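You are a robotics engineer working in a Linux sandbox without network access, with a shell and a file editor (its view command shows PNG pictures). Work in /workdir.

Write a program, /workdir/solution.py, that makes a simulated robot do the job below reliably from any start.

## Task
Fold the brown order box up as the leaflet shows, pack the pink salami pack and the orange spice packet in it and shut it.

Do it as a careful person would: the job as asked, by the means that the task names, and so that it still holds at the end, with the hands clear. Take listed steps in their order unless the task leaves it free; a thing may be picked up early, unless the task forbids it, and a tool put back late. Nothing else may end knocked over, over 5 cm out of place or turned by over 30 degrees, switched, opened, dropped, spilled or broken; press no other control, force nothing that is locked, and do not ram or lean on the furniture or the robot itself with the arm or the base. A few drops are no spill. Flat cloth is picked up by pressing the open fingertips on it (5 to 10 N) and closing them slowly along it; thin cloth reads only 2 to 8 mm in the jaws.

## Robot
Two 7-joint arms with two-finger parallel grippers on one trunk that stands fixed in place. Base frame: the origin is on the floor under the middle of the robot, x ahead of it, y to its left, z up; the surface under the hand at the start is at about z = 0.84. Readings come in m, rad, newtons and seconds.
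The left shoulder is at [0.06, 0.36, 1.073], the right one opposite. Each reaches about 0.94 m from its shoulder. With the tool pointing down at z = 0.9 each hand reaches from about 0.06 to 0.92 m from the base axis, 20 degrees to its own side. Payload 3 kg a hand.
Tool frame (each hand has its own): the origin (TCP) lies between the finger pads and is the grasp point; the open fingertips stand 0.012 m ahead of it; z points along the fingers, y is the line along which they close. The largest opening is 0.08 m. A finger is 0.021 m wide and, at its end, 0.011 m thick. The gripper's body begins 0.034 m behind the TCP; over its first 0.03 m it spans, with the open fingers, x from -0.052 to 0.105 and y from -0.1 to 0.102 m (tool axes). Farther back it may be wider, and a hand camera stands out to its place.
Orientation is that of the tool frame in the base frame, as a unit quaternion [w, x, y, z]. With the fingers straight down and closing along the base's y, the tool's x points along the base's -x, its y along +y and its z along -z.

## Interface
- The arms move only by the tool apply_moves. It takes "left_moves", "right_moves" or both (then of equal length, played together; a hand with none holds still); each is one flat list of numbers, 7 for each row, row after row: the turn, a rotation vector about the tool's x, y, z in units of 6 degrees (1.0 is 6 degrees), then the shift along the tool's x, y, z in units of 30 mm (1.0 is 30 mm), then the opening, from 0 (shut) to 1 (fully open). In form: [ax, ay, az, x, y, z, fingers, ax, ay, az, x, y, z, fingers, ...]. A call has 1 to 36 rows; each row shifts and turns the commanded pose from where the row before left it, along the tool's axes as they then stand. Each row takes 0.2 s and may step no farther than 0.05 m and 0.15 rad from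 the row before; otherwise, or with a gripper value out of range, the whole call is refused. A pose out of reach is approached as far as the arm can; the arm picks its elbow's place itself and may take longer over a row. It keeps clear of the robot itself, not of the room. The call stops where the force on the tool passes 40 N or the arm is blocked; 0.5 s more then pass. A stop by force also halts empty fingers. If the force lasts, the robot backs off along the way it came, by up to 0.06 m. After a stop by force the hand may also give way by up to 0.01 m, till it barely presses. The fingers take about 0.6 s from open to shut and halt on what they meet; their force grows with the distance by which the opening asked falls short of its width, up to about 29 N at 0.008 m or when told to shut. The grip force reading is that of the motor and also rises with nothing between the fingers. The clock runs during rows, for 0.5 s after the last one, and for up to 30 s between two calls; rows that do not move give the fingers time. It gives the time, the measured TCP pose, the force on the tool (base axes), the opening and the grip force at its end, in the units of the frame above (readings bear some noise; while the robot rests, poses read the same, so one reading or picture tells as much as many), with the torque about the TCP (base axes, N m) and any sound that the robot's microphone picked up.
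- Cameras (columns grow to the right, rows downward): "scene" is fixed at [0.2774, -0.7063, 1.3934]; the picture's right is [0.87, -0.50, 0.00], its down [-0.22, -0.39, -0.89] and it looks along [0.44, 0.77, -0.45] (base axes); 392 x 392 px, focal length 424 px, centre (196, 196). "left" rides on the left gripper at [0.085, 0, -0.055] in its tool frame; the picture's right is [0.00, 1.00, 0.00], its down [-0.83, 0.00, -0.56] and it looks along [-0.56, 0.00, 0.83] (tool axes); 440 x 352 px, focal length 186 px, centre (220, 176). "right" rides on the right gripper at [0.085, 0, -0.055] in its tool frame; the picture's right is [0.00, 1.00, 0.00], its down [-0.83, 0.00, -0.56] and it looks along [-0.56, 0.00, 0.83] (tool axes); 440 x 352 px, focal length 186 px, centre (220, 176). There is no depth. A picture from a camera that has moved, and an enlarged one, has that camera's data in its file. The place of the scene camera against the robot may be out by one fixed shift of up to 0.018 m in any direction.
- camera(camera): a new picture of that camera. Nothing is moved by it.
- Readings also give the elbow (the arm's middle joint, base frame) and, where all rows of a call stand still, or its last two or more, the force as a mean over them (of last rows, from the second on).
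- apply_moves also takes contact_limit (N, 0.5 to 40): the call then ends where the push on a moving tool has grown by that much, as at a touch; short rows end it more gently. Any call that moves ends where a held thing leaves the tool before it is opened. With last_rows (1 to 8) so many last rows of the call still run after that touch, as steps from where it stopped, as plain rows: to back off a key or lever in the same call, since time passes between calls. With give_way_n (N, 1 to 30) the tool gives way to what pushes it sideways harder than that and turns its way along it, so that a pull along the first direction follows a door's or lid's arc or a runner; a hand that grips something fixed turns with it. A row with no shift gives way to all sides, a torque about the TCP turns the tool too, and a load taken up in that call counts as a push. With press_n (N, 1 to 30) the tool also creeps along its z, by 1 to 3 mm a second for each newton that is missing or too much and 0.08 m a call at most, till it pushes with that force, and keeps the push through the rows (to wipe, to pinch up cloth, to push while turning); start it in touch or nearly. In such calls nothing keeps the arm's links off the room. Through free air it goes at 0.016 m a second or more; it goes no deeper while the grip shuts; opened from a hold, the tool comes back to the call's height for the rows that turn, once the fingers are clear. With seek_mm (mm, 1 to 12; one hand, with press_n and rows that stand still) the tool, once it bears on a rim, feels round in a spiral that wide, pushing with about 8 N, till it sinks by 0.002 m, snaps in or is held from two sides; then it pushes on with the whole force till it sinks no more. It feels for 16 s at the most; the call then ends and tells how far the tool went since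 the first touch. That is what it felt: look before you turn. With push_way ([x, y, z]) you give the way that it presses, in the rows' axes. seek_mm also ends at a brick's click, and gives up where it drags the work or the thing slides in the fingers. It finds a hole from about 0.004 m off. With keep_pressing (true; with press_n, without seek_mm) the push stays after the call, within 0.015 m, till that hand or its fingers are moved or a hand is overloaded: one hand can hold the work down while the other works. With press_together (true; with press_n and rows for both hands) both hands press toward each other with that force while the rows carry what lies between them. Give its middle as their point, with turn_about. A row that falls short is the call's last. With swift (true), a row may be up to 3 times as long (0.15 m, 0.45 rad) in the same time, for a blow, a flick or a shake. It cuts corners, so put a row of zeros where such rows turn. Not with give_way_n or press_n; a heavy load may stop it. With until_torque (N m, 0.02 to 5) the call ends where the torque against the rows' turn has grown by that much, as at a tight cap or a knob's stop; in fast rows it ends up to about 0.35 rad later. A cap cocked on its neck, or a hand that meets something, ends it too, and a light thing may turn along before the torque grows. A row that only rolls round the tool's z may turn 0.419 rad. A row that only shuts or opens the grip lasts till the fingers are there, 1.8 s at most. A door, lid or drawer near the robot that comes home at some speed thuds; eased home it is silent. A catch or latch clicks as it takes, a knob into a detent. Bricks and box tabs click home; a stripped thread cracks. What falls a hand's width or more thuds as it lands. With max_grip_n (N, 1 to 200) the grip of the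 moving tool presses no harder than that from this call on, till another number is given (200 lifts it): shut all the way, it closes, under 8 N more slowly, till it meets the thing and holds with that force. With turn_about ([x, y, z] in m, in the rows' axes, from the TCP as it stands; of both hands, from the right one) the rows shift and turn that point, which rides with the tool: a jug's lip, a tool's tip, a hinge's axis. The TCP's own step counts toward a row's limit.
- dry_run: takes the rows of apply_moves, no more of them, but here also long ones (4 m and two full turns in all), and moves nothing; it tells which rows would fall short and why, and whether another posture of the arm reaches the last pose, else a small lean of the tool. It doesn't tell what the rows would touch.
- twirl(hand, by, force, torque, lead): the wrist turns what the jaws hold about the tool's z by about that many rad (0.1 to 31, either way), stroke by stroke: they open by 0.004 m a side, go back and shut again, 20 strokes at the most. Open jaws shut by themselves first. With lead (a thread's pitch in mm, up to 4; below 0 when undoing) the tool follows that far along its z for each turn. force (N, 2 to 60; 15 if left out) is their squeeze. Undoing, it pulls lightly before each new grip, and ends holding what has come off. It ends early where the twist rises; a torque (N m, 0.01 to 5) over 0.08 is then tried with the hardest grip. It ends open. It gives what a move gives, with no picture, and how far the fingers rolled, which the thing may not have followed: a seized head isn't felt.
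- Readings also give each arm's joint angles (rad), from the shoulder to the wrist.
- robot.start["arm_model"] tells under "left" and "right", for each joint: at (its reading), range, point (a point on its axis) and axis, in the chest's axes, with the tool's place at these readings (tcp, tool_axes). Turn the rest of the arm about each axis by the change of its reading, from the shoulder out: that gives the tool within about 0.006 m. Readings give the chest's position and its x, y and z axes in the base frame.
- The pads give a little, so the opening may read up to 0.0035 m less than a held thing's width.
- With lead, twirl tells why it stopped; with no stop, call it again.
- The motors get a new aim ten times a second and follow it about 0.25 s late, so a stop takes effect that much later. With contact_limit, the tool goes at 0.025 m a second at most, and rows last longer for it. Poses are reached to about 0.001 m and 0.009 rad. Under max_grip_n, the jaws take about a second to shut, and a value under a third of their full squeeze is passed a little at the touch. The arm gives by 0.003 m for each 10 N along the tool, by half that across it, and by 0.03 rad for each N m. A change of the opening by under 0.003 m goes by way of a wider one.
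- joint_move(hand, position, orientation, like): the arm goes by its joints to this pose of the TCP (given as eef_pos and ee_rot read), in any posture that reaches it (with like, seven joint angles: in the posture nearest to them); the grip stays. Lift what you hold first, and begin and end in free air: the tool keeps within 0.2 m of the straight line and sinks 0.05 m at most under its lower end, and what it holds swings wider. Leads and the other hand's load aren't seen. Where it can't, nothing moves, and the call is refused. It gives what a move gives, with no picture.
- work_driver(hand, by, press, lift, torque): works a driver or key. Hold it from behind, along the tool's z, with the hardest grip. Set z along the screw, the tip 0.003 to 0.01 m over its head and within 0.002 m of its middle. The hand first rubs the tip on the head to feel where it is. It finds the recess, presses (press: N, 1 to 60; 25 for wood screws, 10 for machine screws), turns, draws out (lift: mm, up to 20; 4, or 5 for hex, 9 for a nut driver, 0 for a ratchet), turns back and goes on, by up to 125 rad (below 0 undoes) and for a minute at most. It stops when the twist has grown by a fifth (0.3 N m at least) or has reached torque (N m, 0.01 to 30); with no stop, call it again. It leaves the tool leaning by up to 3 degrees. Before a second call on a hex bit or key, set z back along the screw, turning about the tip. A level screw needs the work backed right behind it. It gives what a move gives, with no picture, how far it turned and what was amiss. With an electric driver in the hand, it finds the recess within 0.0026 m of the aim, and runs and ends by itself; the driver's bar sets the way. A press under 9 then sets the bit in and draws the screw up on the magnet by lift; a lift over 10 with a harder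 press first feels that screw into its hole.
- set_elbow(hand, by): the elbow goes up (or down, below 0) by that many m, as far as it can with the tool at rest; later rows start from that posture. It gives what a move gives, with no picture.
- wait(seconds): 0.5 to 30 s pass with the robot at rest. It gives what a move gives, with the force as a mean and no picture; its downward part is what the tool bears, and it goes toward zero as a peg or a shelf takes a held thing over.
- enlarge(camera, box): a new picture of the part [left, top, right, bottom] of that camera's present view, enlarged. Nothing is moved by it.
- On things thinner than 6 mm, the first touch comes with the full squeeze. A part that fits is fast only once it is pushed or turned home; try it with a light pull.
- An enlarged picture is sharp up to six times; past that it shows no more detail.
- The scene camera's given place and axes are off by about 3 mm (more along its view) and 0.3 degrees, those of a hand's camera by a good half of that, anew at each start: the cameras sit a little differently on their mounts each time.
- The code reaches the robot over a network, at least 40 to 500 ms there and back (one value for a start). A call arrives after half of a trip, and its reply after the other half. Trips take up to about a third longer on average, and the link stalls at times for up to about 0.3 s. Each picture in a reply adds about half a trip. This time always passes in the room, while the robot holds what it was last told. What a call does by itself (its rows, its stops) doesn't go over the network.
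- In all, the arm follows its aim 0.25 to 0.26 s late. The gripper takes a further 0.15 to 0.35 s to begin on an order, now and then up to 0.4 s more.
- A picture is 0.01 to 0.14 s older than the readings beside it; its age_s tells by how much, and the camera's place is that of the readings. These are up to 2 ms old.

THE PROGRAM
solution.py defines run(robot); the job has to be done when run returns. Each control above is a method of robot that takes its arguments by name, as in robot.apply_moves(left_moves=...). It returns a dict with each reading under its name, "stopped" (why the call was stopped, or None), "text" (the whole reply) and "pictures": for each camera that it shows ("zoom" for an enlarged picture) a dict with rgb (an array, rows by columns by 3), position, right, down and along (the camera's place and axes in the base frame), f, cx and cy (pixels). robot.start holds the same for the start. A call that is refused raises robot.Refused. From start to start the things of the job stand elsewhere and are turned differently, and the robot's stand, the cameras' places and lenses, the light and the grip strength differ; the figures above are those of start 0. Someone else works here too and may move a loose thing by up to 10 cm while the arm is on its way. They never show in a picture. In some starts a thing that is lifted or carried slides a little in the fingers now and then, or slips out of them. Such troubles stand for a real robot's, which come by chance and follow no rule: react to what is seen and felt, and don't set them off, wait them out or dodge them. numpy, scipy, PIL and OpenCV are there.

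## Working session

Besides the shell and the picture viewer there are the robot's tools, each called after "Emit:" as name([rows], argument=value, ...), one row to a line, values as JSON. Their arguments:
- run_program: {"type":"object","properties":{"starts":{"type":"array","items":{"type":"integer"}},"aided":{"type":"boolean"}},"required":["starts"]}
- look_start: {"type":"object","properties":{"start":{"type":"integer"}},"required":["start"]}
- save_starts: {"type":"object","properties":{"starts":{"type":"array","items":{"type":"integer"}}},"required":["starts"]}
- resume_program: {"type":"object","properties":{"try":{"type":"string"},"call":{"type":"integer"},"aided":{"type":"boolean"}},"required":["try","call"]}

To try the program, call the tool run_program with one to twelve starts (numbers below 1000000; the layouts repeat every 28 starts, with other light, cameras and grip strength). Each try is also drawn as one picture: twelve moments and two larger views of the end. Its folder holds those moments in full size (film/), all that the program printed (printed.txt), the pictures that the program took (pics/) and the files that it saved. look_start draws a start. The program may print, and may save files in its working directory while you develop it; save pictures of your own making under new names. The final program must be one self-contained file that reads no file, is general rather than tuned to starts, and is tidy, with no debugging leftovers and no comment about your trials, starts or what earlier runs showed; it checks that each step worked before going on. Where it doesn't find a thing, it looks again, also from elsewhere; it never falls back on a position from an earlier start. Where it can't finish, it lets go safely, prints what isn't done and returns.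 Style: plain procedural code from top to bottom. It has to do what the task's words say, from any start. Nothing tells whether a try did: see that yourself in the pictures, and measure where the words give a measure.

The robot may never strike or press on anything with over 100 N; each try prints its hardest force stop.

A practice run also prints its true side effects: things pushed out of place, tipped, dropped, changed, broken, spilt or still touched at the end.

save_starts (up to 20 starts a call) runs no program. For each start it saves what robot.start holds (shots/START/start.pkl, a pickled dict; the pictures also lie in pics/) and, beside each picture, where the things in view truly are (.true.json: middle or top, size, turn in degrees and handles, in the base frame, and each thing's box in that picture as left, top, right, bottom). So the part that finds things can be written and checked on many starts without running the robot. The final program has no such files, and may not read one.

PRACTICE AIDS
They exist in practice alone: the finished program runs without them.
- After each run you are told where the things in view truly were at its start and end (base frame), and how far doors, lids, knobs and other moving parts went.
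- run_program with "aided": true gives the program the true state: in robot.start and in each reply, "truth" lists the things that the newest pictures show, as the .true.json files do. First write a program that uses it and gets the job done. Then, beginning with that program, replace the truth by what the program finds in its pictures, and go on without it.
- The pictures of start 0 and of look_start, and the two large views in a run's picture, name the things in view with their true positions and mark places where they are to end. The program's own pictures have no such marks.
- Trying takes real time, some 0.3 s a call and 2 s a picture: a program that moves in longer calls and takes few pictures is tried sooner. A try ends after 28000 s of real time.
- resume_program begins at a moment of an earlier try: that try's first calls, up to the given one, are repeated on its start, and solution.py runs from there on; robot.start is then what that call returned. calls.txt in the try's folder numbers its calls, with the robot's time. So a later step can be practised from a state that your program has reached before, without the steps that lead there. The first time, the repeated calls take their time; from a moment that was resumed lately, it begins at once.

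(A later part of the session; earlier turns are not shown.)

Emit:
run_program(starts=[30,32,33,36,37,41,44,45,49,50,51,54])

```text
start 30: the program ran to its end; ended at 791 s after 404 calls; force stops 0; side effects: none; picture: runs/071_start30/film.png
truly, at the start (base frame, m): brown order box middle [0.622, 0.245, 0.841], turned -69.0 degrees; pink salami pack middle [0.621, -0.166, 0.853], turned -84.0 degrees; brown order box inside top [0.626, 0.247, 0.843], turned -69.0 degrees; orange spice packet middle [0.703, -0.168, 0.852], turned -93.0 degrees; brown order box left outer wall middle [0.579, 0.356, 0.841], turned to -0.0 degrees (shut 90.0, open 0.0); brown order box left wall top middle [0.567, 0.388, 0.841], turned to -0.0 degrees (shut 90.0, open 0.0); brown order box left front ear middle [0.514, 0.316, 0.841], turned to -0.0 degrees (shut 90.0, open 0.0); brown order box left inner wall middle [0.555, 0.418, 0.841], turned to -0.0 degrees (shut 90.0, open 0.0); brown order box left back ear middle [0.655, 0.37, 0.841], turned to 0.0 degrees (shut 90.0, open 0.0); brown order box front wall middle [0.551, 0.217, 0.841], turned to 0.0 degrees (shut 90.0, open 0.0); small steel tray middle [0.661, -0.165, 0.846], turned -88.0 degrees; brown order box back wall middle [0.694, 0.273, 0.841], turned to -0.0 degrees (shut 90.0, open 0.0); brown order box left lid wing middle [0.728, 0.393, 0.841], turned to 0.0 degrees (shut 90.0, open 0.0); brown order box lid middle [0.765, 0.3, 0.841], turned to -0.0 degrees (shut 90.0, open 0.0); brown order box right front ear middle [0.59, 0.12, 0.841], turned to -0.0 degrees (shut 90.0, open 0.0); order box leaflet middle [0.865, -0.161, 0.973], turned -90.0 degrees
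truly, at the end (base frame, m): brown order box middle [0.581, 0.182, 0.841], turned -91.0 degrees; brown order box left wall top middle [0.583, 0.267, 0.903], turned to 90.0 degrees (shut 90.0, open 0.0); brown order box right wall top middle [0.579, 0.097, 0.903], turned to 89.8 degrees (shut 90.0, open 0.0); brown order box left outer wall middle [0.583, 0.27, 0.872], turned to 89.5 degrees (shut 90.0, open 0.0); brown order box left inner wall middle [0.583, 0.263, 0.873], turned to 89.3 degrees (shut 90.0, open 0.0); brown order box right outer wall middle [0.579, 0.093, 0.872], turned to 89.5 degrees (shut 90.0, open 0.0); brown order box right inner wall middle [0.579, 0.1, 0.873], turned to 89.5 degrees (shut 90.0, open 0.0); brown order box lid middle [0.583, 0.182, 0.9], turned to 93.6 degrees (shut 90.0, open 0.0); brown order box back wall middle [0.628, 0.181, 0.872], turned to 89.3 degrees (shut 90.0, open 0.0); brown order box front wall middle [0.535, 0.183, 0.872], turned to 91.2 degrees (shut 90.0, open 0.0); small steel tray middle [0.661, -0.165, 0.846], turned -88.0 degrees; order box leaflet middle [0.865, -0.161, 0.973], turned -90.0 degrees
truly, parts that move: brown order box left outer wall turns from 90 (shut) to 0 (open) degrees: -0 at the start, -1.4 to 90.4 on the way, 89.5 at the end; brown order box left wall top turns from 90 (shut) to 0 (open) degrees: -0 at the start, -0 to 93 on the way, 90 at the end; brown order box left front ear turns from 90 (shut) to 0 (open) degrees: -0 at the start, -32.5 to 166.1 on the way, 89.4 at the end; brown order box left inner wall turns from 90 (shut) to 0 (open) degrees: -0 at the start, -0 to 111.1 on the way, 89.3 at the end; brown order box left back ear turns from 90 (shut) to 0 (open) degrees: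 0 at the start, -3.1 to 160.4 on the way, 89.4 at the end; brown order box front wall turns from 90 (shut) to 0 (open) degrees: 0 at the start, 0 to 151 on the way, 91.2 at the end; brown order box back wall turns from 90 (shut) to 0 (open) degrees: -0 at the start, -0 to 138.2 on the way, 89.3 at the end; brown order box left lid wing turns from 90 (shut) to 0 (open) degrees: 0 at the start, -0.6 to 172 on the way, 90.6 at the end
The box is folded, packed and shut.

start 32: the program ran to its end; ended at 893 s after 437 calls; force stops 0; side effects: none; picture: runs/071_start32/film.png
truly, at the start (base frame, m): brown order box middle [0.624, 0.105, 0.841], turned -106.0 degrees; pink salami pack middle [0.637, -0.383, 0.853], turned -5.0 degrees; brown order box inside top [0.628, 0.103, 0.843], turned -106.0 degrees; orange spice packet middle [0.654, -0.303, 0.852], turned -14.0 degrees; small steel tray middle [0.643, -0.344, 0.846], turned -9.0 degrees; brown order box front wall middle [0.55, 0.126, 0.841], turned to 0.0 degrees (shut 90.0, open 0.0); brown order box right front ear middle [0.522, 0.025, 0.841], turned to -0.0 degrees (shut 90.0, open 0.0); brown order box left front ear middle [0.581, 0.226, 0.841], turned to -0.0 degrees (shut 90.0, open 0.0); brown order box right outer wall middle [0.59, -0.01, 0.841], turned to -0.0 degrees (shut 90.0, open 0.0); brown order box left outer wall middle [0.657, 0.219, 0.841], turned to -0.0 degrees (shut 90.0, open 0.0); brown order box right wall top middle [0.581, -0.042, 0.841], turned to -0.0 degrees (shut 90.0, open 0.0); brown order box left wall top middle [0.666, 0.251, 0.841], turned to -0.0 degrees (shut 90.0, open 0.0); brown order box back wall middle [0.698, 0.083, 0.841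], turned to -0.0 degrees (shut 90.0, open 0.0); brown order box right inner wall middle [0.572, -0.074, 0.841], turned to -0.0 degrees (shut 90.0, open 0.0); brown order box right back ear middle [0.667, -0.017, 0.841], turned to 0.0 degrees (shut 90.0, open 0.0); brown order box left inner wall middle [0.676, 0.283, 0.841], turned to -0.0 degrees (shut 90.0, open 0.0)
truly, at the end (base frame, m): brown order box middle [0.583, 0.178, 0.841], turned -94.0 degrees; brown order box left wall top middle [0.589, 0.263, 0.903], turned to 90.0 degrees (shut 90.0, open 0.0); brown order box right wall top middle [0.578, 0.093, 0.903], turned to 89.0 degrees (shut 90.0, open 0.0); brown order box left outer wall middle [0.59, 0.266, 0.872], turned to 89.5 degrees (shut 90.0, open 0.0); brown order box left inner wall middle [0.589, 0.259, 0.873], turned to 89.3 degrees (shut 90.0, open 0.0); brown order box right outer wall middle [0.577, 0.089, 0.872], turned to 89.5 degrees (shut 90.0, open 0.0); brown order box right lid wing middle [0.582, 0.101, 0.878], turned to 90.4 degrees (shut 90.0, open 0.0); brown order box right inner wall middle [0.578, 0.096, 0.873], turned to 90.3 degrees (shut 90.0, open 0.0); brown order box lid middle [0.586, 0.177, 0.9], turned to 93.6 degrees (shut 90.0, open 0.0); brown order box back wall middle [0.63, 0.174, 0.872], turned to 89.4 degrees (shut 90.0, open 0.0); brown order box front wall middle [0.538, 0.181, 0.872], turned to 91.2 degrees (shut 90.0, open 0.0); small steel tray middle [0.643, -0.344, 0.846], turned -9.0 degrees; order box leaflet middle [0.877, -0.265, 0.973], turned -90.0 degrees; sink plug middle [0.83, 0.69, 0.858], turned 0.0 degrees; sponge middle [0.91, 0.63, 0.856]
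truly, parts that move: brown order box front wall turns from 90 (shut) to 0 (open) degrees: 0 at the start, -0.1 to 150.5 on the way, 91.2 at the end; brown order box right front ear turns from 90 (shut) to 0 (open) degrees: -0 at the start, -30.6 to 165.5 on the way, 89.4 at the end; brown order box left front ear turns from 90 (shut) to 0 (open) degrees: -0 at the start, -30.6 to 161.7 on the way, 89.4 at the end; brown order box right outer wall turns from 90 (shut) to 0 (open) degrees: -0 at the start, -0.2 to 90.4 on the way, 89.5 at the end; brown order box left outer wall turns from 90 (shut) to 0 (open) degrees: -0 at the start, -1.4 to 90.4 on the way, 89.5 at the end; brown order box right wall top turns from 90 (shut) to 0 (open) degrees: -0 at the start, -0.1 to 94 on the way, 89 at the end; brown order box left wall top turns from 90 (shut) to 0 (open) degrees: -0 at the start, -0 to 93.1 on the way, 90 at the end; brown order box back wall turns from 90 (shut) to 0 (open) degrees: -0 at the start, -0 to 138.1 on the way, 89.4 at the end
The box is folded, packed and shut.

start 33: the program ran to its end; ended at 908 s after 421 calls; force stops 0; side effects: none; picture: runs/071_start33/film.png
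truly, at the start (base frame, m): brown order box middle [0.699, 0.232, 0.841], turned -90.0 degrees; pink salami pack middle [0.611, -0.259, 0.853], turned -41.0 degrees; brown order box inside top [0.703, 0.232, 0.843], turned -90.0 degrees; orange spice packet middle [0.672, -0.205, 0.852], turned -50.0 degrees; brown order box left front ear middle [0.624, 0.337, 0.841], turned to -0.0 degrees (shut 90.0, open 0.0); brown order box front wall middle [0.622, 0.232, 0.841], turned to 0.0 degrees (shut 90.0, open 0.0); brown order box left outer wall middle [0.699, 0.351, 0.841], turned to -0.0 degrees (shut 90.0, open 0.0); brown order box left wall top middle [0.699, 0.385, 0.841], turned to -0.0 degrees (shut 90.0, open 0.0); brown order box left inner wall middle [0.699, 0.417, 0.841], turned to -0.0 degrees (shut 90.0, open 0.0); small steel tray middle [0.639, -0.231, 0.846], turned -45.0 degrees; brown order box left back ear middle [0.774, 0.336, 0.841], turned to 0.0 degrees (shut 90.0, open 0.0); brown order box right front ear middle [0.623, 0.127, 0.841], turned to -0.0 degrees (shut 90.0, open 0.0); brown order box back wall middle [0.776, 0.231, 0.841], turned to -0.0 degrees (shut 90.0, open 0.0); order box leaflet middle [0.877, -0.165, 0.973], turned -90.0 degrees; brown order box right outer wall middle [0.698, 0.113, 0.841], turned to -0.0 degrees (shut 90.0, open 0.0); brown order box left lid wing middle [0.851, 0.33, 0.841], turned to 0.0 degrees (shut 90.0, open 0.0)
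truly, at the end (base frame, m): brown order box middle [0.58, 0.185, 0.841], turned -90.0 degrees; brown order box left wall top middle [0.58, 0.27, 0.902], turned to 91.4 degrees (shut 90.0, open 0.0); brown order box right wall top middle [0.58, 0.1, 0.903], turned to 90.2 degrees (shut 90.0, open 0.0); brown order box left outer wall middle [0.58, 0.273, 0.872], turned to 89.5 degrees (shut 90.0, open 0.0); brown order box left inner wall middle [0.58, 0.266, 0.873], turned to 87.9 degrees (shut 90.0, open 0.0); brown order box right outer wall middle [0.58, 0.096, 0.872], turned to 89.5 degrees (shut 90.0, open 0.0); brown order box right inner wall middle [0.58, 0.104, 0.873], turned to 89.1 degrees (shut 90.0, open 0.0); brown order box lid middle [0.582, 0.185, 0.9], turned to 93.3 degrees (shut 90.0, open 0.0); brown order box back wall middle [0.627, 0.185, 0.872], turned to 89.6 degrees (shut 90.0, open 0.0); brown order box front wall middle [0.534, 0.185, 0.872], turned to 90.9 degrees (shut 90.0, open 0.0); small steel tray middle [0.639, -0.231, 0.846], turned -45.0 degrees; order box leaflet middle [0.877, -0.165, 0.973], turned -90.0 degrees
truly, parts that move: brown order box left front ear turns from 90 (shut) to 0 (open) degrees: -0 at the start, -31.9 to 168 on the way, 89.4 at the end; brown order box front wall turns from 90 (shut) to 0 (open) degrees: 0 at the start, -0.2 to 150.9 on the way, 90.9 at the end; brown order box left outer wall turns from 90 (shut) to 0 (open) degrees: -0 at the start, -1.4 to 90.4 on the way, 89.5 at the end; brown order box left wall top turns from 90 (shut) to 0 (open) degrees: -0 at the start, -0.2 to 93.9 on the way, 91.4 at the end; brown order box left inner wall turns from 90 (shut) to 0 (open) degrees: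 -0 at the start, -0.3 to 109.5 on the way, 87.9 at the end; brown order box left back ear turns from 90 (shut) to 0 (open) degrees: 0 at the start, -2.8 to 163.5 on the way, 89.4 at the end; brown order box right front ear turns from 90 (shut) to 0 (open) degrees: -0 at the start, -31.9 to 167.3 on the way, 89.4 at the end; brown order box back wall turns from 90 (shut) to 0 (open) degrees: -0 at the start, -0 to 137.9 on the way, 89.6 at the end
The box is folded, packed and shut.

start 36: the program ran to its end; ended at 661 s after 316 calls; force stops 1, the hardest at 40 N; side effects: none; picture: runs/071_start36/film.png
truly, at the start (base frame, m): brown order box middle [0.749, 0.277, 0.841], turned 37.0 degrees; pink salami pack middle [0.674, -0.105, 0.853], turned 50.0 degrees; brown order box inside top [0.747, 0.28, 0.843], turned 37.0 degrees; orange spice packet middle [0.618, -0.045, 0.852], turned 41.0 degrees; small steel tray middle [0.645, -0.077, 0.846], turned 46.0 degrees; order box leaflet middle [0.877, -0.065, 0.973], turned -90.0 degrees; brown order box left lid wing middle [0.578, 0.338, 0.841], turned to 0.0 degrees (shut 90.0, open 0.0); brown order box left back ear middle [0.62, 0.274, 0.841], turned to 0.0 degrees (shut 90.0, open 0.0); brown order box left inner wall middle [0.6, 0.165, 0.841], turned to -0.0 degrees (shut 90.0, open 0.0); brown order box left wall top middle [0.627, 0.185, 0.841], turned to -0.0 degrees (shut 90.0, open 0.0); brown order box left outer wall middle [0.654, 0.205, 0.841], turned to -0.0 degrees (shut 90.0, open 0.0); brown order box lid middle [0.657, 0.398, 0.841], turned to -0.0 degrees (shut 90.0, open 0.0); brown order box tuck flap middle [0.614, 0.456, 0.841], turned to -0.0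 degrees (shut 90.0, open 0.0); brown order box back wall middle [0.703, 0.338, 0.841], turned to -0.0 degrees (shut 90.0, open 0.0); tongs middle [0.936, -0.31, 0.855], turned 0.0 degrees; brown order box left front ear middle [0.71, 0.153, 0.841], turned to -0.0 degrees (shut 90.0, open 0.0)
truly, at the end (base frame, m): brown order box middle [0.573, 0.44, 0.877], turned -109.0 degrees; pink salami pack middle [0.674, -0.105, 0.853], turned 50.0 degrees; brown order box inside top [0.576, 0.439, 0.875], turned -109.0 degrees; orange spice packet middle [0.618, -0.045, 0.852], turned 41.0 degrees; brown order box right outer wall middle [0.567, 0.348, 0.896], turned to 89.5 degrees (shut 90.0, open 0.0); brown order box right inner wall middle [0.569, 0.355, 0.897], turned to 89.6 degrees (shut 90.0, open 0.0); brown order box front wall middle [0.568, 0.442, 0.932], turned to 91.2 degrees (shut 90.0, open 0.0); brown order box right lid wing middle [0.658, 0.306, 0.863], turned to 1.1 degrees (shut 90.0, open 0.0); brown order box back wall middle [0.625, 0.422, 0.857], turned to 82.5 degrees (shut 90.0, open 0.0); brown order box lid middle [0.691, 0.399, 0.863], turned to -43.6 degrees (shut 90.0, open 0.0); brown order box left front ear middle [0.607, 0.519, 0.915], turned to 86.7 degrees (shut 90.0, open 0.0); brown order box left inner wall middle [0.651, 0.517, 0.916], turned to 63.8 degrees (shut 90.0, open 0.0); brown order box left back ear middle [0.642, 0.508, 0.873], turned to 83.1 degrees (shut 90.0, open 0.0); brown order box tuck flap middle [0.757, 0.376, 0.847], turned to -0.0 degrees (shut 90.0, open 0.0); brown order box left outer wall middle [0.625, 0.536, 0.892], turned to 49.6 degrees (shut 90.0, open 0.0); brown order box left wall top middle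 [0.651, 0.547, 0.908], turned to 49.5 degrees (shut 90.0, open 0.0)
truly, parts that move: brown order box left lid wing turns from 90 (shut) to 0 (open) degrees: 0 at the start, 0 to 11.4 on the way, 0.1 at the end; brown order box left back ear turns from 90 (shut) to 0 (open) degrees: 0 at the start, -2.7 to 162.9 on the way, 83.1 at the end; brown order box left inner wall turns from 90 (shut) to 0 (open) degrees: -0 at the start, -1.5 to 111.2 on the way, 63.8 at the end; brown order box left wall top turns from 90 (shut) to 0 (open) degrees: -0 at the start, -1.4 to 91.9 on the way, 49.5 at the end; brown order box left outer wall turns from 90 (shut) to 0 (open) degrees: -0 at the start, -1.5 to 90.4 on the way, 49.6 at the end; brown order box lid turns from 90 (shut) to 0 (open) degrees: -0 at the start, -94.9 to 17.2 on the way, -43.6 at the end; brown order box tuck flap turns from 90 (shut) to 0 (open) degrees: -0 at the start, -5.4 to 8.6 on the way, -0 at the end; brown order box back wall turns from 90 (shut) to 0 (open) degrees: -0 at the start, -0.1 to 137.8 on the way, 82.5 at the end
build_left_side: the left hand was stopped: stopped in row 3 (right hand): the force on the tool passed its limit at 40 N (the readings are from after the stop); the commanded pose is now the measured one
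build_left_side: the right hand did not get hold of the front wall
build_left_side: the right hand did not get hold of the front wall
Not done: build left side, prepare right wing, prepare left wing, prepare tuck, pack salami, pack spice, bring lid over, shut lid

start 37: the program ran to its end; ended at 884 s after 425 calls; force stops 0; side effects: none; picture: runs/071_start37/film.png
truly, at the start (base frame, m): brown order box middle [0.627, 0.342, 0.841], turned -55.0 degrees; pink salami pack middle [0.611, -0.124, 0.853], turned -109.0 degrees; brown order box inside top [0.63, 0.344, 0.843], turned -55.0 degrees; orange spice packet middle [0.684, -0.161, 0.852], turned -118.0 degrees; small steel tray middle [0.648, -0.14, 0.846], turned -113.0 degrees; order box leaflet middle [0.877, -0.065, 0.973], turned -90.0 degrees; brown order box left front ear middle [0.505, 0.385, 0.841], turned to -0.0 degrees (shut 90.0, open 0.0); brown order box front wall middle [0.564, 0.298, 0.841], turned to 0.0 degrees (shut 90.0, open 0.0); brown order box left outer wall middle [0.559, 0.439, 0.841], turned to -0.0 degrees (shut 90.0, open 0.0); brown order box left wall top middle [0.54, 0.467, 0.841], turned to -0.0 degrees (shut 90.0, open 0.0); brown order box left inner wall middle [0.521, 0.494, 0.841], turned to -0.0 degrees (shut 90.0, open 0.0); brown order box right front ear middle [0.625, 0.212, 0.841], turned to -0.0 degrees (shut 90.0, open 0.0); brown order box right inner wall middle [0.733, 0.189, 0.841], turned to -0.0 degrees (shut 90.0, open 0.0); brown order box left back ear middle [0.629, 0.471, 0.841], turned to 0.0 degrees (shut 90.0, open 0.0); brown order box right outer wall middle [0.695, 0.244, 0.841], turned to -0.0 degrees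 (shut 90.0, open 0.0); brown order box back wall middle [0.69, 0.386, 0.841], turned to -0.0 degrees (shut 90.0, open 0.0)
truly, at the end (base frame, m): brown order box middle [0.577, 0.239, 0.841], turned -90.0 degrees; brown order box left wall top middle [0.577, 0.324, 0.902], turned to 91.3 degrees (shut 90.0, open 0.0); brown order box right wall top middle [0.577, 0.154, 0.902], turned to 90.4 degrees (shut 90.0, open 0.0); brown order box left outer wall middle [0.577, 0.328, 0.872], turned to 89.5 degrees (shut 90.0, open 0.0); brown order box left inner wall middle [0.577, 0.321, 0.873], turned to 88.0 degrees (shut 90.0, open 0.0); brown order box right outer wall middle [0.577, 0.151, 0.872], turned to 89.5 degrees (shut 90.0, open 0.0); brown order box right inner wall middle [0.577, 0.158, 0.873], turned to 88.9 degrees (shut 90.0, open 0.0); brown order box lid middle [0.579, 0.239, 0.9], turned to 93.3 degrees (shut 90.0, open 0.0); brown order box back wall middle [0.624, 0.239, 0.872], turned to 89.5 degrees (shut 90.0, open 0.0); brown order box front wall middle [0.531, 0.239, 0.872], turned to 91.0 degrees (shut 90.0, open 0.0); small steel tray middle [0.648, -0.14, 0.846], turned -113.0 degrees; order box leaflet middle [0.877, -0.065, 0.973], turned -90.0 degrees
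truly, parts that move: brown order box left front ear turns from 90 (shut) to 0 (open) degrees: -0 at the start, -30.9 to 167.9 on the way, 89.4 at the end; brown order box front wall turns from 90 (shut) to 0 (open) degrees: 0 at the start, -0.1 to 150.6 on the way, 91 at the end; brown order box left outer wall turns from 90 (shut) to 0 (open) degrees: -0 at the start, -1.4 to 90.4 on the way, 89.5 at the end; brown order box left wall top turns from 90 (shut) to 0 (open) degrees: -0 at the start, -0 to 93.6 on the way, 91.3 at the end; brown order box left inner wall turns from 90 (shut) to 0 (open) degrees: -0 at the start, -0 to 110.1 on the way, 88 at the end; brown order box right front ear turns from 90 (shut) to 0 (open) degrees: -0 at the start, -30.9 to 165.5 on the way, 89.4 at the end; brown order box right inner wall turns from 90 (shut) to 0 (open) degrees: -0 at the start, -0 to 110.5 on the way, 88.9 at the end; brown order box left back ear turns from 90 (shut) to 0 (open) degrees: 0 at the start, -2.9 to 158.9 on the way, 89.4 at the end
pack_spice: the right hand was stopped: stopped in row 21 (right hand): the held thing left the tool; the commanded pose is now the measured one
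The box is folded, packed and shut.

start 41: the program ran to its end; ended at 859 s after 416 calls; force stops 0; side effects: none; picture: runs/071_start41/film.png
truly, at the start (base frame, m): brown order box middle [0.748, 0.149, 0.841], turned 36.0 degrees; pink salami pack middle [0.669, -0.279, 0.853], turned 97.0 degrees; brown order box inside top [0.746, 0.152, 0.843], turned 36.0 degrees; orange spice packet middle [0.587, -0.279, 0.852], turned 88.0 degrees; small steel tray middle [0.629, -0.282, 0.846], turned 93.0 degrees; brown order box left back ear middle [0.619, 0.149, 0.841], turned to 0.0 degrees (shut 90.0, open 0.0); brown order box left lid wing middle [0.579, 0.214, 0.841], turned to 0.0 degrees (shut 90.0, open 0.0); brown order box back wall middle [0.703, 0.212, 0.841], turned to -0.0 degrees (shut 90.0, open 0.0); brown order box left outer wall middle [0.651, 0.079, 0.841], turned to -0.0 degrees (shut 90.0, open 0.0); brown order box lid middle [0.659, 0.273, 0.841], turned to -0.0 degrees (shut 90.0, open 0.0); order box leaflet middle [0.875, -0.199, 0.973], turned -90.0 degrees; brown order box left wall top middle [0.624, 0.06, 0.841], turned to -0.0 degrees (shut 90.0, open 0.0); brown order box left inner wall middle [0.597, 0.04, 0.841], turned to -0.0 degrees (shut 90.0, open 0.0); brown order box tuck flap middle [0.617, 0.331, 0.841], turned to -0.0 degrees (shut 90.0, open 0.0); brown order box left front ear middle [0.707, 0.026, 0.841], turned to -0.0 degrees (shut 90.0, open 0.0); brown order box front wall middle [0.793, 0.087, 0.841], turned to 0.0 degrees (shut 90.0, open 0.0)
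truly, at the end (base frame, m): brown order box middle [0.579, 0.18, 0.841], turned -91.0 degrees; brown order box left wall top middle [0.58, 0.265, 0.903], turned to 89.4 degrees (shut 90.0, open 0.0); brown order box right wall top middle [0.578, 0.095, 0.903], turned to 88.3 degrees (shut 90.0, open 0.0); brown order box left outer wall middle [0.58, 0.269, 0.872], turned to 89.5 degrees (shut 90.0, open 0.0); brown order box left inner wall middle [0.58, 0.262, 0.873], turned to 89.9 degrees (shut 90.0, open 0.0); brown order box right outer wall middle [0.578, 0.092, 0.872], turned to 89.5 degrees (shut 90.0, open 0.0); brown order box right inner wall middle [0.578, 0.099, 0.873], turned to 91.0 degrees (shut 90.0, open 0.0); brown order box lid middle [0.581, 0.18, 0.9], turned to 93.2 degrees (shut 90.0, open 0.0); brown order box back wall middle [0.626, 0.18, 0.872], turned to 89.7 degrees (shut 90.0, open 0.0); brown order box front wall middle [0.533, 0.181, 0.872], turned to 90.8 degrees (shut 90.0, open 0.0); small steel tray middle [0.629, -0.282, 0.846], turned 93.0 degrees; order box leaflet middle [0.875, -0.199, 0.973], turned -90.0 degrees
truly, parts that move: brown order box left back ear turns from 90 (shut) to 0 (open) degrees: 0 at the start, -3.3 to 160.7 on the way, 89.4 at the end; brown order box left lid wing turns from 90 (shut) to 0 (open) degrees: 0 at the start, -0.4 to 172 on the way, 91.6 at the end; brown order box back wall turns from 90 (shut) to 0 (open) degrees: -0 at the start, -0 to 138.1 on the way, 89.7 at the end; brown order box left outer wall turns from 90 (shut) to 0 (open) degrees: -0 at the start, -1.5 to 90.4 on the way, 89.5 at the end; brown order box lid turns from 90 (shut) to 0 (open) degrees: -0 at the start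, -94.8 to 93.2 on the way, 93.2 at the end; brown order box left wall top turns from 90 (shut) to 0 (open) degrees: -0 at the start, -0.1 to 91.9 on the way, 89.4 at the end; brown order box left inner wall turns from 90 (shut) to 0 (open) degrees: -0 at the start, -0 to 110.9 on the way, 89.9 at the end; brown order box tuck flap turns from 90 (shut) to 0 (open) degrees: -0 at the start, -6.5 to 110.1 on the way, 86.2 at the end
The box is folded, packed and shut.

start 44: the program ran to its end; ended at 851 s after 405 calls; force stops 0; side effects: none; picture: runs/071_start44/film.png
truly, at the start (base frame, m): brown order box middle [0.668, 0.142, 0.841], turned -76.0 degrees; pink salami pack middle [0.678, -0.263, 0.853], turned -151.0 degrees; brown order box inside top [0.672, 0.143, 0.843], turned -76.0 degrees; orange spice packet middle [0.708, -0.339, 0.852], turned -160.0 degrees; brown order box left front ear middle [0.568, 0.225, 0.841], turned to -0.0 degrees (shut 90.0, open 0.0); brown order box left outer wall middle [0.638, 0.257, 0.841], turned to -0.0 degrees (shut 90.0, open 0.0); brown order box left wall top middle [0.63, 0.29, 0.841], turned to -0.0 degrees (shut 90.0, open 0.0); brown order box front wall middle [0.593, 0.123, 0.841], turned to 0.0 degrees (shut 90.0, open 0.0); brown order box left inner wall middle [0.621, 0.322, 0.841], turned to -0.0 degrees (shut 90.0, open 0.0); brown order box left back ear middle [0.715, 0.263, 0.841], turned to 0.0 degrees (shut 90.0, open 0.0); brown order box back wall middle [0.742, 0.161, 0.841], turned to -0.0 degrees (shut 90.0, open 0.0); brown order box right front ear middle [0.621, 0.022, 0.841], turned to -0.0 degrees (shut 90.0, open 0.0); brown order box left lid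 wing middle [0.79, 0.276, 0.841], turned to 0.0 degrees (shut 90.0, open 0.0); brown order box right outer wall middle [0.697, 0.027, 0.841], turned to -0.0 degrees (shut 90.0, open 0.0); brown order box lid middle [0.815, 0.18, 0.841], turned to -0.0 degrees (shut 90.0, open 0.0); brown order box right back ear middle [0.767, 0.059, 0.841], turned to 0.0 degrees (shut 90.0, open 0.0)
truly, at the end (base frame, m): brown order box middle [0.621, 0.132, 0.841], turned -92.0 degrees; brown order box left wall top middle [0.624, 0.217, 0.902], turned to 90.5 degrees (shut 90.0, open 0.0); brown order box right wall top middle [0.618, 0.047, 0.903], turned to 89.7 degrees (shut 90.0, open 0.0); brown order box left outer wall middle [0.624, 0.22, 0.872], turned to 89.5 degrees (shut 90.0, open 0.0); brown order box left lid wing middle [0.627, 0.208, 0.878], turned to 91.9 degrees (shut 90.0, open 0.0); brown order box left inner wall middle [0.623, 0.213, 0.873], turned to 88.8 degrees (shut 90.0, open 0.0); brown order box right outer wall middle [0.618, 0.043, 0.872], turned to 89.5 degrees (shut 90.0, open 0.0); brown order box right inner wall middle [0.618, 0.05, 0.873], turned to 89.6 degrees (shut 90.0, open 0.0); brown order box lid middle [0.622, 0.132, 0.9], turned to 93.1 degrees (shut 90.0, open 0.0); brown order box back wall middle [0.667, 0.13, 0.872], turned to 89.8 degrees (shut 90.0, open 0.0); brown order box front wall middle [0.575, 0.133, 0.872], turned to 90.7 degrees (shut 90.0, open 0.0); small steel tray middle [0.695, -0.299, 0.846], turned -155.0 degrees; order box leaflet middle [0.927, -0.265, 0.973], turned -90.0 degrees
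truly, parts that move: brown order box left front ear turns from 90 (shut) to 0 (open) degrees: -0 at the start, -32.6 to 165.1 on the way, 89.4 at the end; brown order box left outer wall turns from 90 (shut) to 0 (open) degrees: -0 at the start, -1.4 to 90.4 on the way, 89.5 at the end; brown order box left wall top turns from 90 (shut) to 0 (open) degrees: -0 at the start, -0 to 94 on the way, 90.5 at the end; brown order box front wall turns from 90 (shut) to 0 (open) degrees: 0 at the start, -1.3 to 151.2 on the way, 90.7 at the end; brown order box left inner wall turns from 90 (shut) to 0 (open) degrees: -0 at the start, -0 to 109.8 on the way, 88.8 at the end; brown order box left back ear turns from 90 (shut) to 0 (open) degrees: 0 at the start, -2.8 to 164.1 on the way, 89.4 at the end; brown order box back wall turns from 90 (shut) to 0 (open) degrees: -0 at the start, -0 to 137.9 on the way, 89.8 at the end; brown order box right front ear turns from 90 (shut) to 0 (open) degrees: -0 at the start, -32.6 to 167.6 on the way, 89.3 at the end
The box is folded, packed and shut.

start 45: the program ran to its end; ended at 835 s after 408 calls; force stops 0; side effects: none; picture: runs/071_start45/film.png
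truly, at the start (base frame, m): brown order box middle [0.657, 0.246, 0.841], turned -79.0 degrees; pink salami pack middle [0.648, -0.169, 0.853], turned -45.0 degrees; brown order box inside top [0.661, 0.247, 0.843], turned -79.0 degrees; orange spice packet middle [0.713, -0.118, 0.852], turned -53.0 degrees; brown order box front wall middle [0.582, 0.231, 0.841], turned to -0.0 degrees (shut 90.0, open 0.0); brown order box left front ear middle [0.562, 0.334, 0.841], turned to -0.0 degrees (shut 90.0, open 0.0); brown order box left outer wall middle [0.634, 0.363, 0.841], turned to -0.0 degrees (shut 90.0, open 0.0); brown order box left wall top middle [0.627, 0.396, 0.841], turned to -0.0 degrees (shut 90.0, open 0.0); brown order box right front ear middle [0.604, 0.128, 0.841], turned to -0.0 degrees (shut 90.0, open 0.0); brown order box back wall middle [0.733, 0.261, 0.841], turned to -0.0 degrees (shut 90.0, open 0.0); brown order box left back ear middle [0.71, 0.364, 0.841], turned to 0.0 degrees (shut 90.0, open 0.0); small steel tray middle [0.678, -0.142, 0.846], turned -49.0 degrees; brown order box left inner wall middle [0.62, 0.428, 0.841], turned to -0.0 degrees (shut 90.0, open 0.0); brown order box right outer wall middle [0.68, 0.129, 0.841], turned to -0.0 degrees (shut 90.0, open 0.0); brown order box right back ear middle [0.751, 0.158, 0.841], turned to 0.0 degrees (shut 90.0, open 0.0); brown order box right wall top middle [0.687, 0.096, 0.841], turned to -0.0 degrees (shut 90.0, open 0.0)
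truly, at the end (base frame, m): brown order box middle [0.611, 0.136, 0.841], turned -90.0 degrees; brown order box left wall top middle [0.611, 0.221, 0.902], turned to 90.8 degrees (shut 90.0, open 0.0); brown order box right wall top middle [0.611, 0.051, 0.903], turned to 89.2 degrees (shut 90.0, open 0.0); brown order box left outer wall middle [0.611, 0.225, 0.872], turned to 89.5 degrees (shut 90.0, open 0.0); brown order box right outer wall middle [0.611, 0.048, 0.872], turned to 89.5 degrees (shut 90.0, open 0.0); brown order box left inner wall middle [0.611, 0.218, 0.873], turned to 88.6 degrees (shut 90.0, open 0.0); brown order box right inner wall middle [0.611, 0.055, 0.873], turned to 90.1 degrees (shut 90.0, open 0.0); small steel tray middle [0.678, -0.142, 0.846], turned -48.0 degrees; brown order box lid middle [0.612, 0.136, 0.9], turned to 92.6 degrees (shut 90.0, open 0.0); brown order box back wall middle [0.657, 0.136, 0.872], turned to 90.3 degrees (shut 90.0, open 0.0); brown order box front wall middle [0.564, 0.136, 0.872], turned to 90.2 degrees (shut 90.0, open 0.0); order box leaflet middle [0.927, -0.165, 0.973], turned -90.0 degrees
truly, parts that move: brown order box front wall turns from 90 (shut) to 0 (open) degrees: -0 at the start, -0 to 150.6 on the way, 90.2 at the end; brown order box left front ear turns from 90 (shut) to 0 (open) degrees: -0 at the start, -31.2 to 163.3 on the way, 89.4 at the end; brown order box left outer wall turns from 90 (shut) to 0 (open) degrees: -0 at the start, -1.4 to 90.3 on the way, 89.5 at the end; brown order box left wall top turns from 90 (shut) to 0 (open) degrees: -0 at the start, -0 to 93 on the way, 90.8 at the end; brown order box right front ear turns from 90 (shut) to 0 (open) degrees: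 -0 at the start, -31.2 to 165.4 on the way, 89.4 at the end; brown order box back wall turns from 90 (shut) to 0 (open) degrees: -0 at the start, -0 to 138 on the way, 90.3 at the end; brown order box left back ear turns from 90 (shut) to 0 (open) degrees: 0 at the start, -3.1 to 157.3 on the way, 89.4 at the end; brown order box left inner wall turns from 90 (shut) to 0 (open) degrees: -0 at the start, -0 to 110.2 on the way, 88.6 at the end
The box is folded, packed and shut.

start 49: the program ran to its end; ended at 894 s after 435 calls; force stops 0; side effects: none; picture: runs/071_start49/film.png
truly, at the start (base frame, m): brown order box middle [0.704, 0.385, 0.841], turned -65.0 degrees; pink salami pack middle [0.649, -0.096, 0.853], turned 26.0 degrees; brown order box inside top [0.708, 0.386, 0.843], turned -65.0 degrees; orange spice packet middle [0.623, -0.018, 0.852], turned 17.0 degrees; small steel tray middle [0.634, -0.059, 0.846], turned 22.0 degrees; brown order box left front ear middle [0.591, 0.447, 0.841], turned to -0.0 degrees (shut 90.0, open 0.0); brown order box front wall middle [0.635, 0.352, 0.841], turned to 0.0 degrees (shut 90.0, open 0.0); order box leaflet middle [0.86, -0.047, 0.973], turned -90.0 degrees; brown order box right front ear middle [0.681, 0.257, 0.841], turned to -0.0 degrees (shut 90.0, open 0.0); brown order box left outer wall middle [0.654, 0.492, 0.841], turned to -0.0 degrees (shut 90.0, open 0.0); brown order box left wall top middle [0.639, 0.523, 0.841], turned to -0.0 degrees (shut 90.0, open 0.0); brown order box left inner wall middle [0.625, 0.553, 0.841], turned to -0.0 degrees (shut 90.0, open 0.0); brown order box right outer wall middle [0.755, 0.277, 0.841], turned to -0.0 degrees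 (shut 90.0, open 0.0); brown order box right inner wall middle [0.784, 0.216, 0.841], turned to -0.0 degrees (shut 90.0, open 0.0); brown order box left back ear middle [0.728, 0.512, 0.841], turned to 0.0 degrees (shut 90.0, open 0.0); brown order box back wall middle [0.774, 0.417, 0.841], turned to -0.0 degrees (shut 90.0, open 0.0)
truly, at the end (base frame, m): brown order box middle [0.572, 0.234, 0.841], turned -89.0 degrees; brown order box left wall top middle [0.57, 0.319, 0.903], turned to 88.2 degrees (shut 90.0, open 0.0); brown order box right wall top middle [0.574, 0.149, 0.903], turned to 88.3 degrees (shut 90.0, open 0.0); brown order box left outer wall middle [0.57, 0.323, 0.872], turned to 89.5 degrees (shut 90.0, open 0.0); brown order box right outer wall middle [0.574, 0.146, 0.872], turned to 89.5 degrees (shut 90.0, open 0.0); brown order box left inner wall middle [0.57, 0.316, 0.873], turned to 91.1 degrees (shut 90.0, open 0.0); brown order box right inner wall middle [0.574, 0.153, 0.873], turned to 91.0 degrees (shut 90.0, open 0.0); brown order box lid middle [0.574, 0.234, 0.9], turned to 93.0 degrees (shut 90.0, open 0.0); small steel tray middle [0.634, -0.059, 0.846], turned 22.0 degrees; brown order box back wall middle [0.618, 0.235, 0.872], turned to 89.9 degrees (shut 90.0, open 0.0); brown order box front wall middle [0.526, 0.233, 0.872], turned to 90.6 degrees (shut 90.0, open 0.0); order box leaflet middle [0.86, -0.047, 0.973], turned -90.0 degrees
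truly, parts that move: brown order box left front ear turns from 90 (shut) to 0 (open) degrees: -0 at the start, -29.6 to 163.5 on the way, 89.4 at the end; brown order box front wall turns from 90 (shut) to 0 (open) degrees: 0 at the start, -0.4 to 150.3 on the way, 90.6 at the end; brown order box right front ear turns from 90 (shut) to 0 (open) degrees: -0 at the start, -29.6 to 166.6 on the way, 89.4 at the end; brown order box left outer wall turns from 90 (shut) to 0 (open) degrees: -0 at the start, -1.5 to 90.4 on the way, 89.5 at the end; brown order box left wall top turns from 90 (shut) to 0 (open) degrees: -0 at the start, -0.2 to 91.4 on the way, 88.2 at the end; brown order box left inner wall turns from 90 (shut) to 0 (open) degrees: -0 at the start, -0.1 to 111.4 on the way, 91.1 at the end; brown order box right outer wall turns from 90 (shut) to 0 (open) degrees: -0 at the start, -0.2 to 90.4 on the way, 89.5 at the end; brown order box right inner wall turns from 90 (shut) to 0 (open) degrees: -0 at the start, -0 to 112.2 on the way, 91 at the end
The box is folded, packed and shut.

start 50: the program ran to its end; ended at 834 s after 419 calls; force stops 0; side effects: none; picture: runs/071_start50/film.png
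truly, at the start (base frame, m): brown order box middle [0.664, 0.378, 0.841], turned -57.0 degrees; pink salami pack middle [0.636, 0.019, 0.853], turned -169.0 degrees; brown order box inside top [0.668, 0.381, 0.843], turned -57.0 degrees; orange spice packet middle [0.641, -0.063, 0.852], turned -178.0 degrees; small steel tray middle [0.641, -0.02, 0.846], turned -173.0 degrees; brown order box left front ear middle [0.544, 0.425, 0.841], turned to -0.0 degrees (shut 90.0, open 0.0); brown order box front wall middle [0.6, 0.337, 0.841], turned to 0.0 degrees (shut 90.0, open 0.0); brown order box left outer wall middle [0.599, 0.478, 0.841], turned to -0.0 degrees (shut 90.0, open 0.0); brown order box left wall top middle [0.581, 0.507, 0.841], turned to -0.0 degrees (shut 90.0, open 0.0); brown order box left inner wall middle [0.563, 0.534, 0.841], turned to -0.0 degrees (shut 90.0, open 0.0); brown order box right front ear middle [0.659, 0.249, 0.841], turned to -0.0 degrees (shut 90.0, open 0.0); brown order box left back ear middle [0.67, 0.508, 0.841], turned to 0.0 degrees (shut 90.0, open 0.0); brown order box back wall middle [0.729, 0.421, 0.841], turned to -0.0 degrees (shut 90.0, open 0.0); brown order box right outer wall middle [0.729, 0.279, 0.841], turned to -0.0 degrees (shut 90.0, open 0.0)
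truly, at the end (base frame, m): brown order box middle [0.575, 0.224, 0.841], turned -88.0 degrees; brown order box left wall top middle [0.572, 0.309, 0.902], turned to 90.7 degrees (shut 90.0, open 0.0); brown order box right wall top middle [0.577, 0.139, 0.903], turned to 90.1 degrees (shut 90.0, open 0.0); brown order box left outer wall middle [0.572, 0.313, 0.872], turned to 89.5 degrees (shut 90.0, open 0.0); brown order box right outer wall middle [0.578, 0.136, 0.872], turned to 89.5 degrees (shut 90.0, open 0.0); brown order box left inner wall middle [0.572, 0.306, 0.873], turned to 88.6 degrees (shut 90.0, open 0.0); brown order box right inner wall middle [0.577, 0.143, 0.873], turned to 89.3 degrees (shut 90.0, open 0.0); small steel tray middle [0.641, -0.02, 0.846], turned -173.0 degrees; brown order box lid middle [0.576, 0.224, 0.9], turned to 92.7 degrees (shut 90.0, open 0.0); brown order box back wall middle [0.621, 0.226, 0.872], turned to 90.2 degrees (shut 90.0, open 0.0); brown order box front wall middle [0.528, 0.223, 0.872], turned to 90.3 degrees (shut 90.0, open 0.0); order box leaflet middle [0.863, -0.054, 0.973], turned -93.0 degrees
truly, parts that move: brown order box left front ear turns from 90 (shut) to 0 (open) degrees: -0 at the start, -31.7 to 165.9 on the way, 89.4 at the end; brown order box front wall turns from 90 (shut) to 0 (open) degrees: 0 at the start, 0 to 150.8 on the way, 90.3 at the end; brown order box left outer wall turns from 90 (shut) to 0 (open) degrees: -0 at the start, -1.4 to 90.4 on the way, 89.5 at the end; brown order box left wall top turns from 90 (shut) to 0 (open) degrees: -0 at the start, -0 to 93 on the way, 90.7 at the end; brown order box left inner wall turns from 90 (shut) to 0 (open) degrees: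 -0 at the start, -0 to 109.3 on the way, 88.6 at the end; brown order box right front ear turns from 90 (shut) to 0 (open) degrees: -0 at the start, -31.7 to 166.4 on the way, 89.4 at the end; brown order box left back ear turns from 90 (shut) to 0 (open) degrees: 0 at the start, -2.7 to 161.4 on the way, 89.4 at the end; brown order box back wall turns from 90 (shut) to 0 (open) degrees: -0 at the start, -0 to 137.8 on the way, 90.2 at the end
The box is folded, packed and shut.

start 51: the program ran to its end; ended at 703 s after 334 calls; force stops 4, the hardest at 54 N; side effects: none; picture: runs/071_start51/film.png
truly, at the start (base frame, m): brown order box middle [0.713, 0.236, 0.841], turned -64.0 degrees; pink salami pack middle [0.757, -0.214, 0.853], turned -177.0 degrees; brown order box inside top [0.717, 0.238, 0.843], turned -64.0 degrees; orange spice packet middle [0.751, -0.296, 0.852], turned 174.0 degrees; small steel tray middle [0.757, -0.254, 0.846], turned 179.0 degrees; brown order box left front ear middle [0.6, 0.297, 0.841], turned to -0.0 degrees (shut 90.0, open 0.0); brown order box left wall top middle [0.646, 0.373, 0.841], turned to -0.0 degrees (shut 90.0, open 0.0); brown order box left inner wall middle [0.632, 0.403, 0.841], turned to -0.0 degrees (shut 90.0, open 0.0); brown order box left outer wall middle [0.661, 0.343, 0.841], turned to -0.0 degrees (shut 90.0, open 0.0); brown order box front wall middle [0.645, 0.202, 0.841], turned to 0.0 degrees (shut 90.0, open 0.0); brown order box left back ear middle [0.735, 0.364, 0.841], turned to 0.0 degrees (shut 90.0, open 0.0); brown order box back wall middle [0.783, 0.27, 0.841], turned to -0.0 degrees (shut 90.0, open 0.0); brown order box right front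 ear middle [0.692, 0.109, 0.841], turned to -0.0 degrees (shut 90.0, open 0.0); brown order box left lid wing middle [0.806, 0.392, 0.841], turned to 0.0 degrees (shut 90.0, open 0.0); order box leaflet middle [0.97, -0.156, 0.973], turned -90.0 degrees; brown order box right outer wall middle [0.766, 0.129, 0.841], turned to -0.0 degrees (shut 90.0, open 0.0)
truly, at the end (base frame, m): brown order box middle [0.714, 0.083, 0.841], turned -89.0 degrees; pink salami pack middle [0.757, -0.214, 0.853], turned -177.0 degrees; brown order box inside top [0.718, 0.083, 0.843], turned -89.0 degrees; orange spice packet middle [0.751, -0.296, 0.852], turned 174.0 degrees; brown order box right wall top middle [0.714, -0.003, 0.903], turned to 84.9 degrees (shut 90.0, open 0.0); brown order box right lid wing middle [0.789, 0.007, 0.948], turned to 91.5 degrees (shut 90.0, open 0.0); brown order box right outer wall middle [0.714, -0.006, 0.872], turned to 89.6 degrees (shut 90.0, open 0.0); brown order box right inner wall middle [0.714, 0.001, 0.873], turned to 94.4 degrees (shut 90.0, open 0.0); brown order box right back ear middle [0.745, -0.002, 0.873], turned to 89.3 degrees (shut 90.0, open 0.0); brown order box front wall middle [0.668, 0.082, 0.872], turned to 91.3 degrees (shut 90.0, open 0.0); small steel tray middle [0.757, -0.254, 0.846], turned 179.0 degrees; brown order box lid middle [0.803, 0.083, 0.931], turned to -40.2 degrees (shut 90.0, open 0.0); brown order box back wall middle [0.765, 0.083, 0.872], turned to 81.2 degrees (shut 90.0, open 0.0); brown order box tuck flap middle [0.858, 0.084, 0.978], turned to -1.1 degrees (shut 90.0, open 0.0); brown order box left wall top middle [0.713, 0.168, 0.903], turned to 85.3 degrees (shut 90.0, open 0.0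); brown order box left lid wing middle [0.802, 0.182, 0.931], turned to 0.3 degrees (shut 90.0, open 0.0)
truly, parts that move: brown order box left front ear turns from 90 (shut) to 0 (open) degrees: -0 at the start, -7.1 to 170.7 on the way, 89.4 at the end; brown order box left wall top turns from 90 (shut) to 0 (open) degrees: -0 at the start, -0 to 88.7 on the way, 85.3 at the end; brown order box left inner wall turns from 90 (shut) to 0 (open) degrees: -0 at the start, -0 to 111.6 on the way, 94 at the end; brown order box left outer wall turns from 90 (shut) to 0 (open) degrees: -0 at the start, -1.5 to 90.4 on the way, 89.5 at the end; brown order box front wall turns from 90 (shut) to 0 (open) degrees: 0 at the start, -0.4 to 141.6 on the way, 91.3 at the end; brown order box left back ear turns from 90 (shut) to 0 (open) degrees: 0 at the start, -2.7 to 155.5 on the way, 89.3 at the end; brown order box back wall turns from 90 (shut) to 0 (open) degrees: -0 at the start, -0 to 137.7 on the way, 81.2 at the end; brown order box right front ear turns from 90 (shut) to 0 (open) degrees: -0 at the start, -10.3 to 162.7 on the way, 89.3 at the end
prepare_left_wing: the right hand was stopped: stopped in row 5 (right hand): the force on the tool passed its limit at 54 N (the readings are from after the stop); the commanded pose is now the measured one
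prepare_left_wing: the right hand was stopped: stopped in row 5 (right hand): the force on the tool passed its limit at 48 N (the readings are from after the stop); the commanded pose is now the measured one
prepare_left_wing: the right hand was stopped: stopped in row 5 (right hand): the force on the tool passed its limit at 46 N (the readings are from after the stop); the commanded pose is now the measured one
Not done: prepare left wing, prepare tuck, pack salami, pack spice, bring lid over, shut lid

start 54: the program ran to its end; ended at 856 s after 419 calls; force stops 0; side effects: none; picture: runs/071_start54/film.png
truly, at the start (base frame, m): brown order box middle [0.611, 0.271, 0.841], turned -88.0 degrees; pink salami pack middle [0.642, -0.118, 0.853], turned 0.0 degrees; brown order box inside top [0.615, 0.271, 0.843], turned -88.0 degrees; orange spice packet middle [0.653, -0.037, 0.852], turned -9.0 degrees; small steel tray middle [0.645, -0.079, 0.846], turned -4.0 degrees; brown order box left front ear middle [0.533, 0.374, 0.841], turned to -0.0 degrees (shut 90.0, open 0.0); brown order box left outer wall middle [0.608, 0.39, 0.841], turned to -0.0 degrees (shut 90.0, open 0.0); brown order box left wall top middle [0.607, 0.424, 0.841], turned to -0.0 degrees (shut 90.0, open 0.0); brown order box left inner wall middle [0.606, 0.457, 0.841], turned to -0.0 degrees (shut 90.0, open 0.0); brown order box front wall middle [0.535, 0.269, 0.841], turned to 0.0 degrees (shut 90.0, open 0.0); brown order box left back ear middle [0.684, 0.378, 0.841], turned to 0.0 degrees (shut 90.0, open 0.0); brown order box right inner wall middle [0.617, 0.086, 0.841], turned to -0.0 degrees (shut 90.0, open 0.0); brown order box back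 wall middle [0.689, 0.274, 0.841], turned to -0.0 degrees (shut 90.0, open 0.0); order box leaflet middle [0.868, -0.099, 0.973], turned -89.0 degrees; brown order box right front ear middle [0.539, 0.164, 0.841], turned to -0.0 degrees (shut 90.0, open 0.0); brown order box right wall top middle [0.616, 0.118, 0.841], turned to -0.0 degrees (shut 90.0, open 0.0)
truly, at the end (base frame, m): brown order box middle [0.572, 0.181, 0.841], turned -90.0 degrees; brown order box left wall top middle [0.573, 0.267, 0.902], turned to 91.1 degrees (shut 90.0, open 0.0); brown order box right wall top middle [0.572, 0.096, 0.903], turned to 90.3 degrees (shut 90.0, open 0.0); brown order box left outer wall middle [0.573, 0.27, 0.872], turned to 89.5 degrees (shut 90.0, open 0.0); brown order box left lid wing middle [0.577, 0.258, 0.878], turned to 91.6 degrees (shut 90.0, open 0.0); brown order box left inner wall middle [0.573, 0.263, 0.873], turned to 88.2 degrees (shut 90.0, open 0.0); brown order box right outer wall middle [0.572, 0.093, 0.872], turned to 89.5 degrees (shut 90.0, open 0.0); brown order box right inner wall middle [0.572, 0.1, 0.873], turned to 89.0 degrees (shut 90.0, open 0.0); small steel tray middle [0.645, -0.079, 0.846], turned -4.0 degrees; brown order box lid middle [0.575, 0.181, 0.9], turned to 93.6 degrees (shut 90.0, open 0.0); brown order box back wall middle [0.619, 0.181, 0.872], turned to 89.3 degrees (shut 90.0, open 0.0); brown order box front wall middle [0.527, 0.182, 0.872], turned to 91.2 degrees (shut 90.0, open 0.0); order box leaflet middle [0.868, -0.099, 0.973], turned -89.0 degrees
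truly, parts that move: brown order box left front ear turns from 90 (shut) to 0 (open) degrees: -0 at the start, -32.1 to 169.7 on the way, 89.4 at the end; brown order box left outer wall turns from 90 (shut) to 0 (open) degrees: -0 at the start, -1.5 to 90.4 on the way, 89.5 at the end; brown order box left wall top turns from 90 (shut) to 0 (open) degrees: -0 at the start, -0 to 94.3 on the way, 91.1 at the end; brown order box left inner wall turns from 90 (shut) to 0 (open) degrees: -0 at the start, -0.1 to 110.4 on the way, 88.2 at the end; brown order box front wall turns from 90 (shut) to 0 (open) degrees: 0 at the start, -0.6 to 151 on the way, 91.2 at the end; brown order box left back ear turns from 90 (shut) to 0 (open) degrees: 0 at the start, -2.9 to 160.7 on the way, 89.4 at the end; brown order box right inner wall turns from 90 (shut) to 0 (open) degrees: -0 at the start, -0 to 110.2 on the way, 89 at the end; brown order box back wall turns from 90 (shut) to 0 (open) degrees: -0 at the start, -0 to 137.9 on the way, 89.3 at the end
The box is folded, packed and shut.
```

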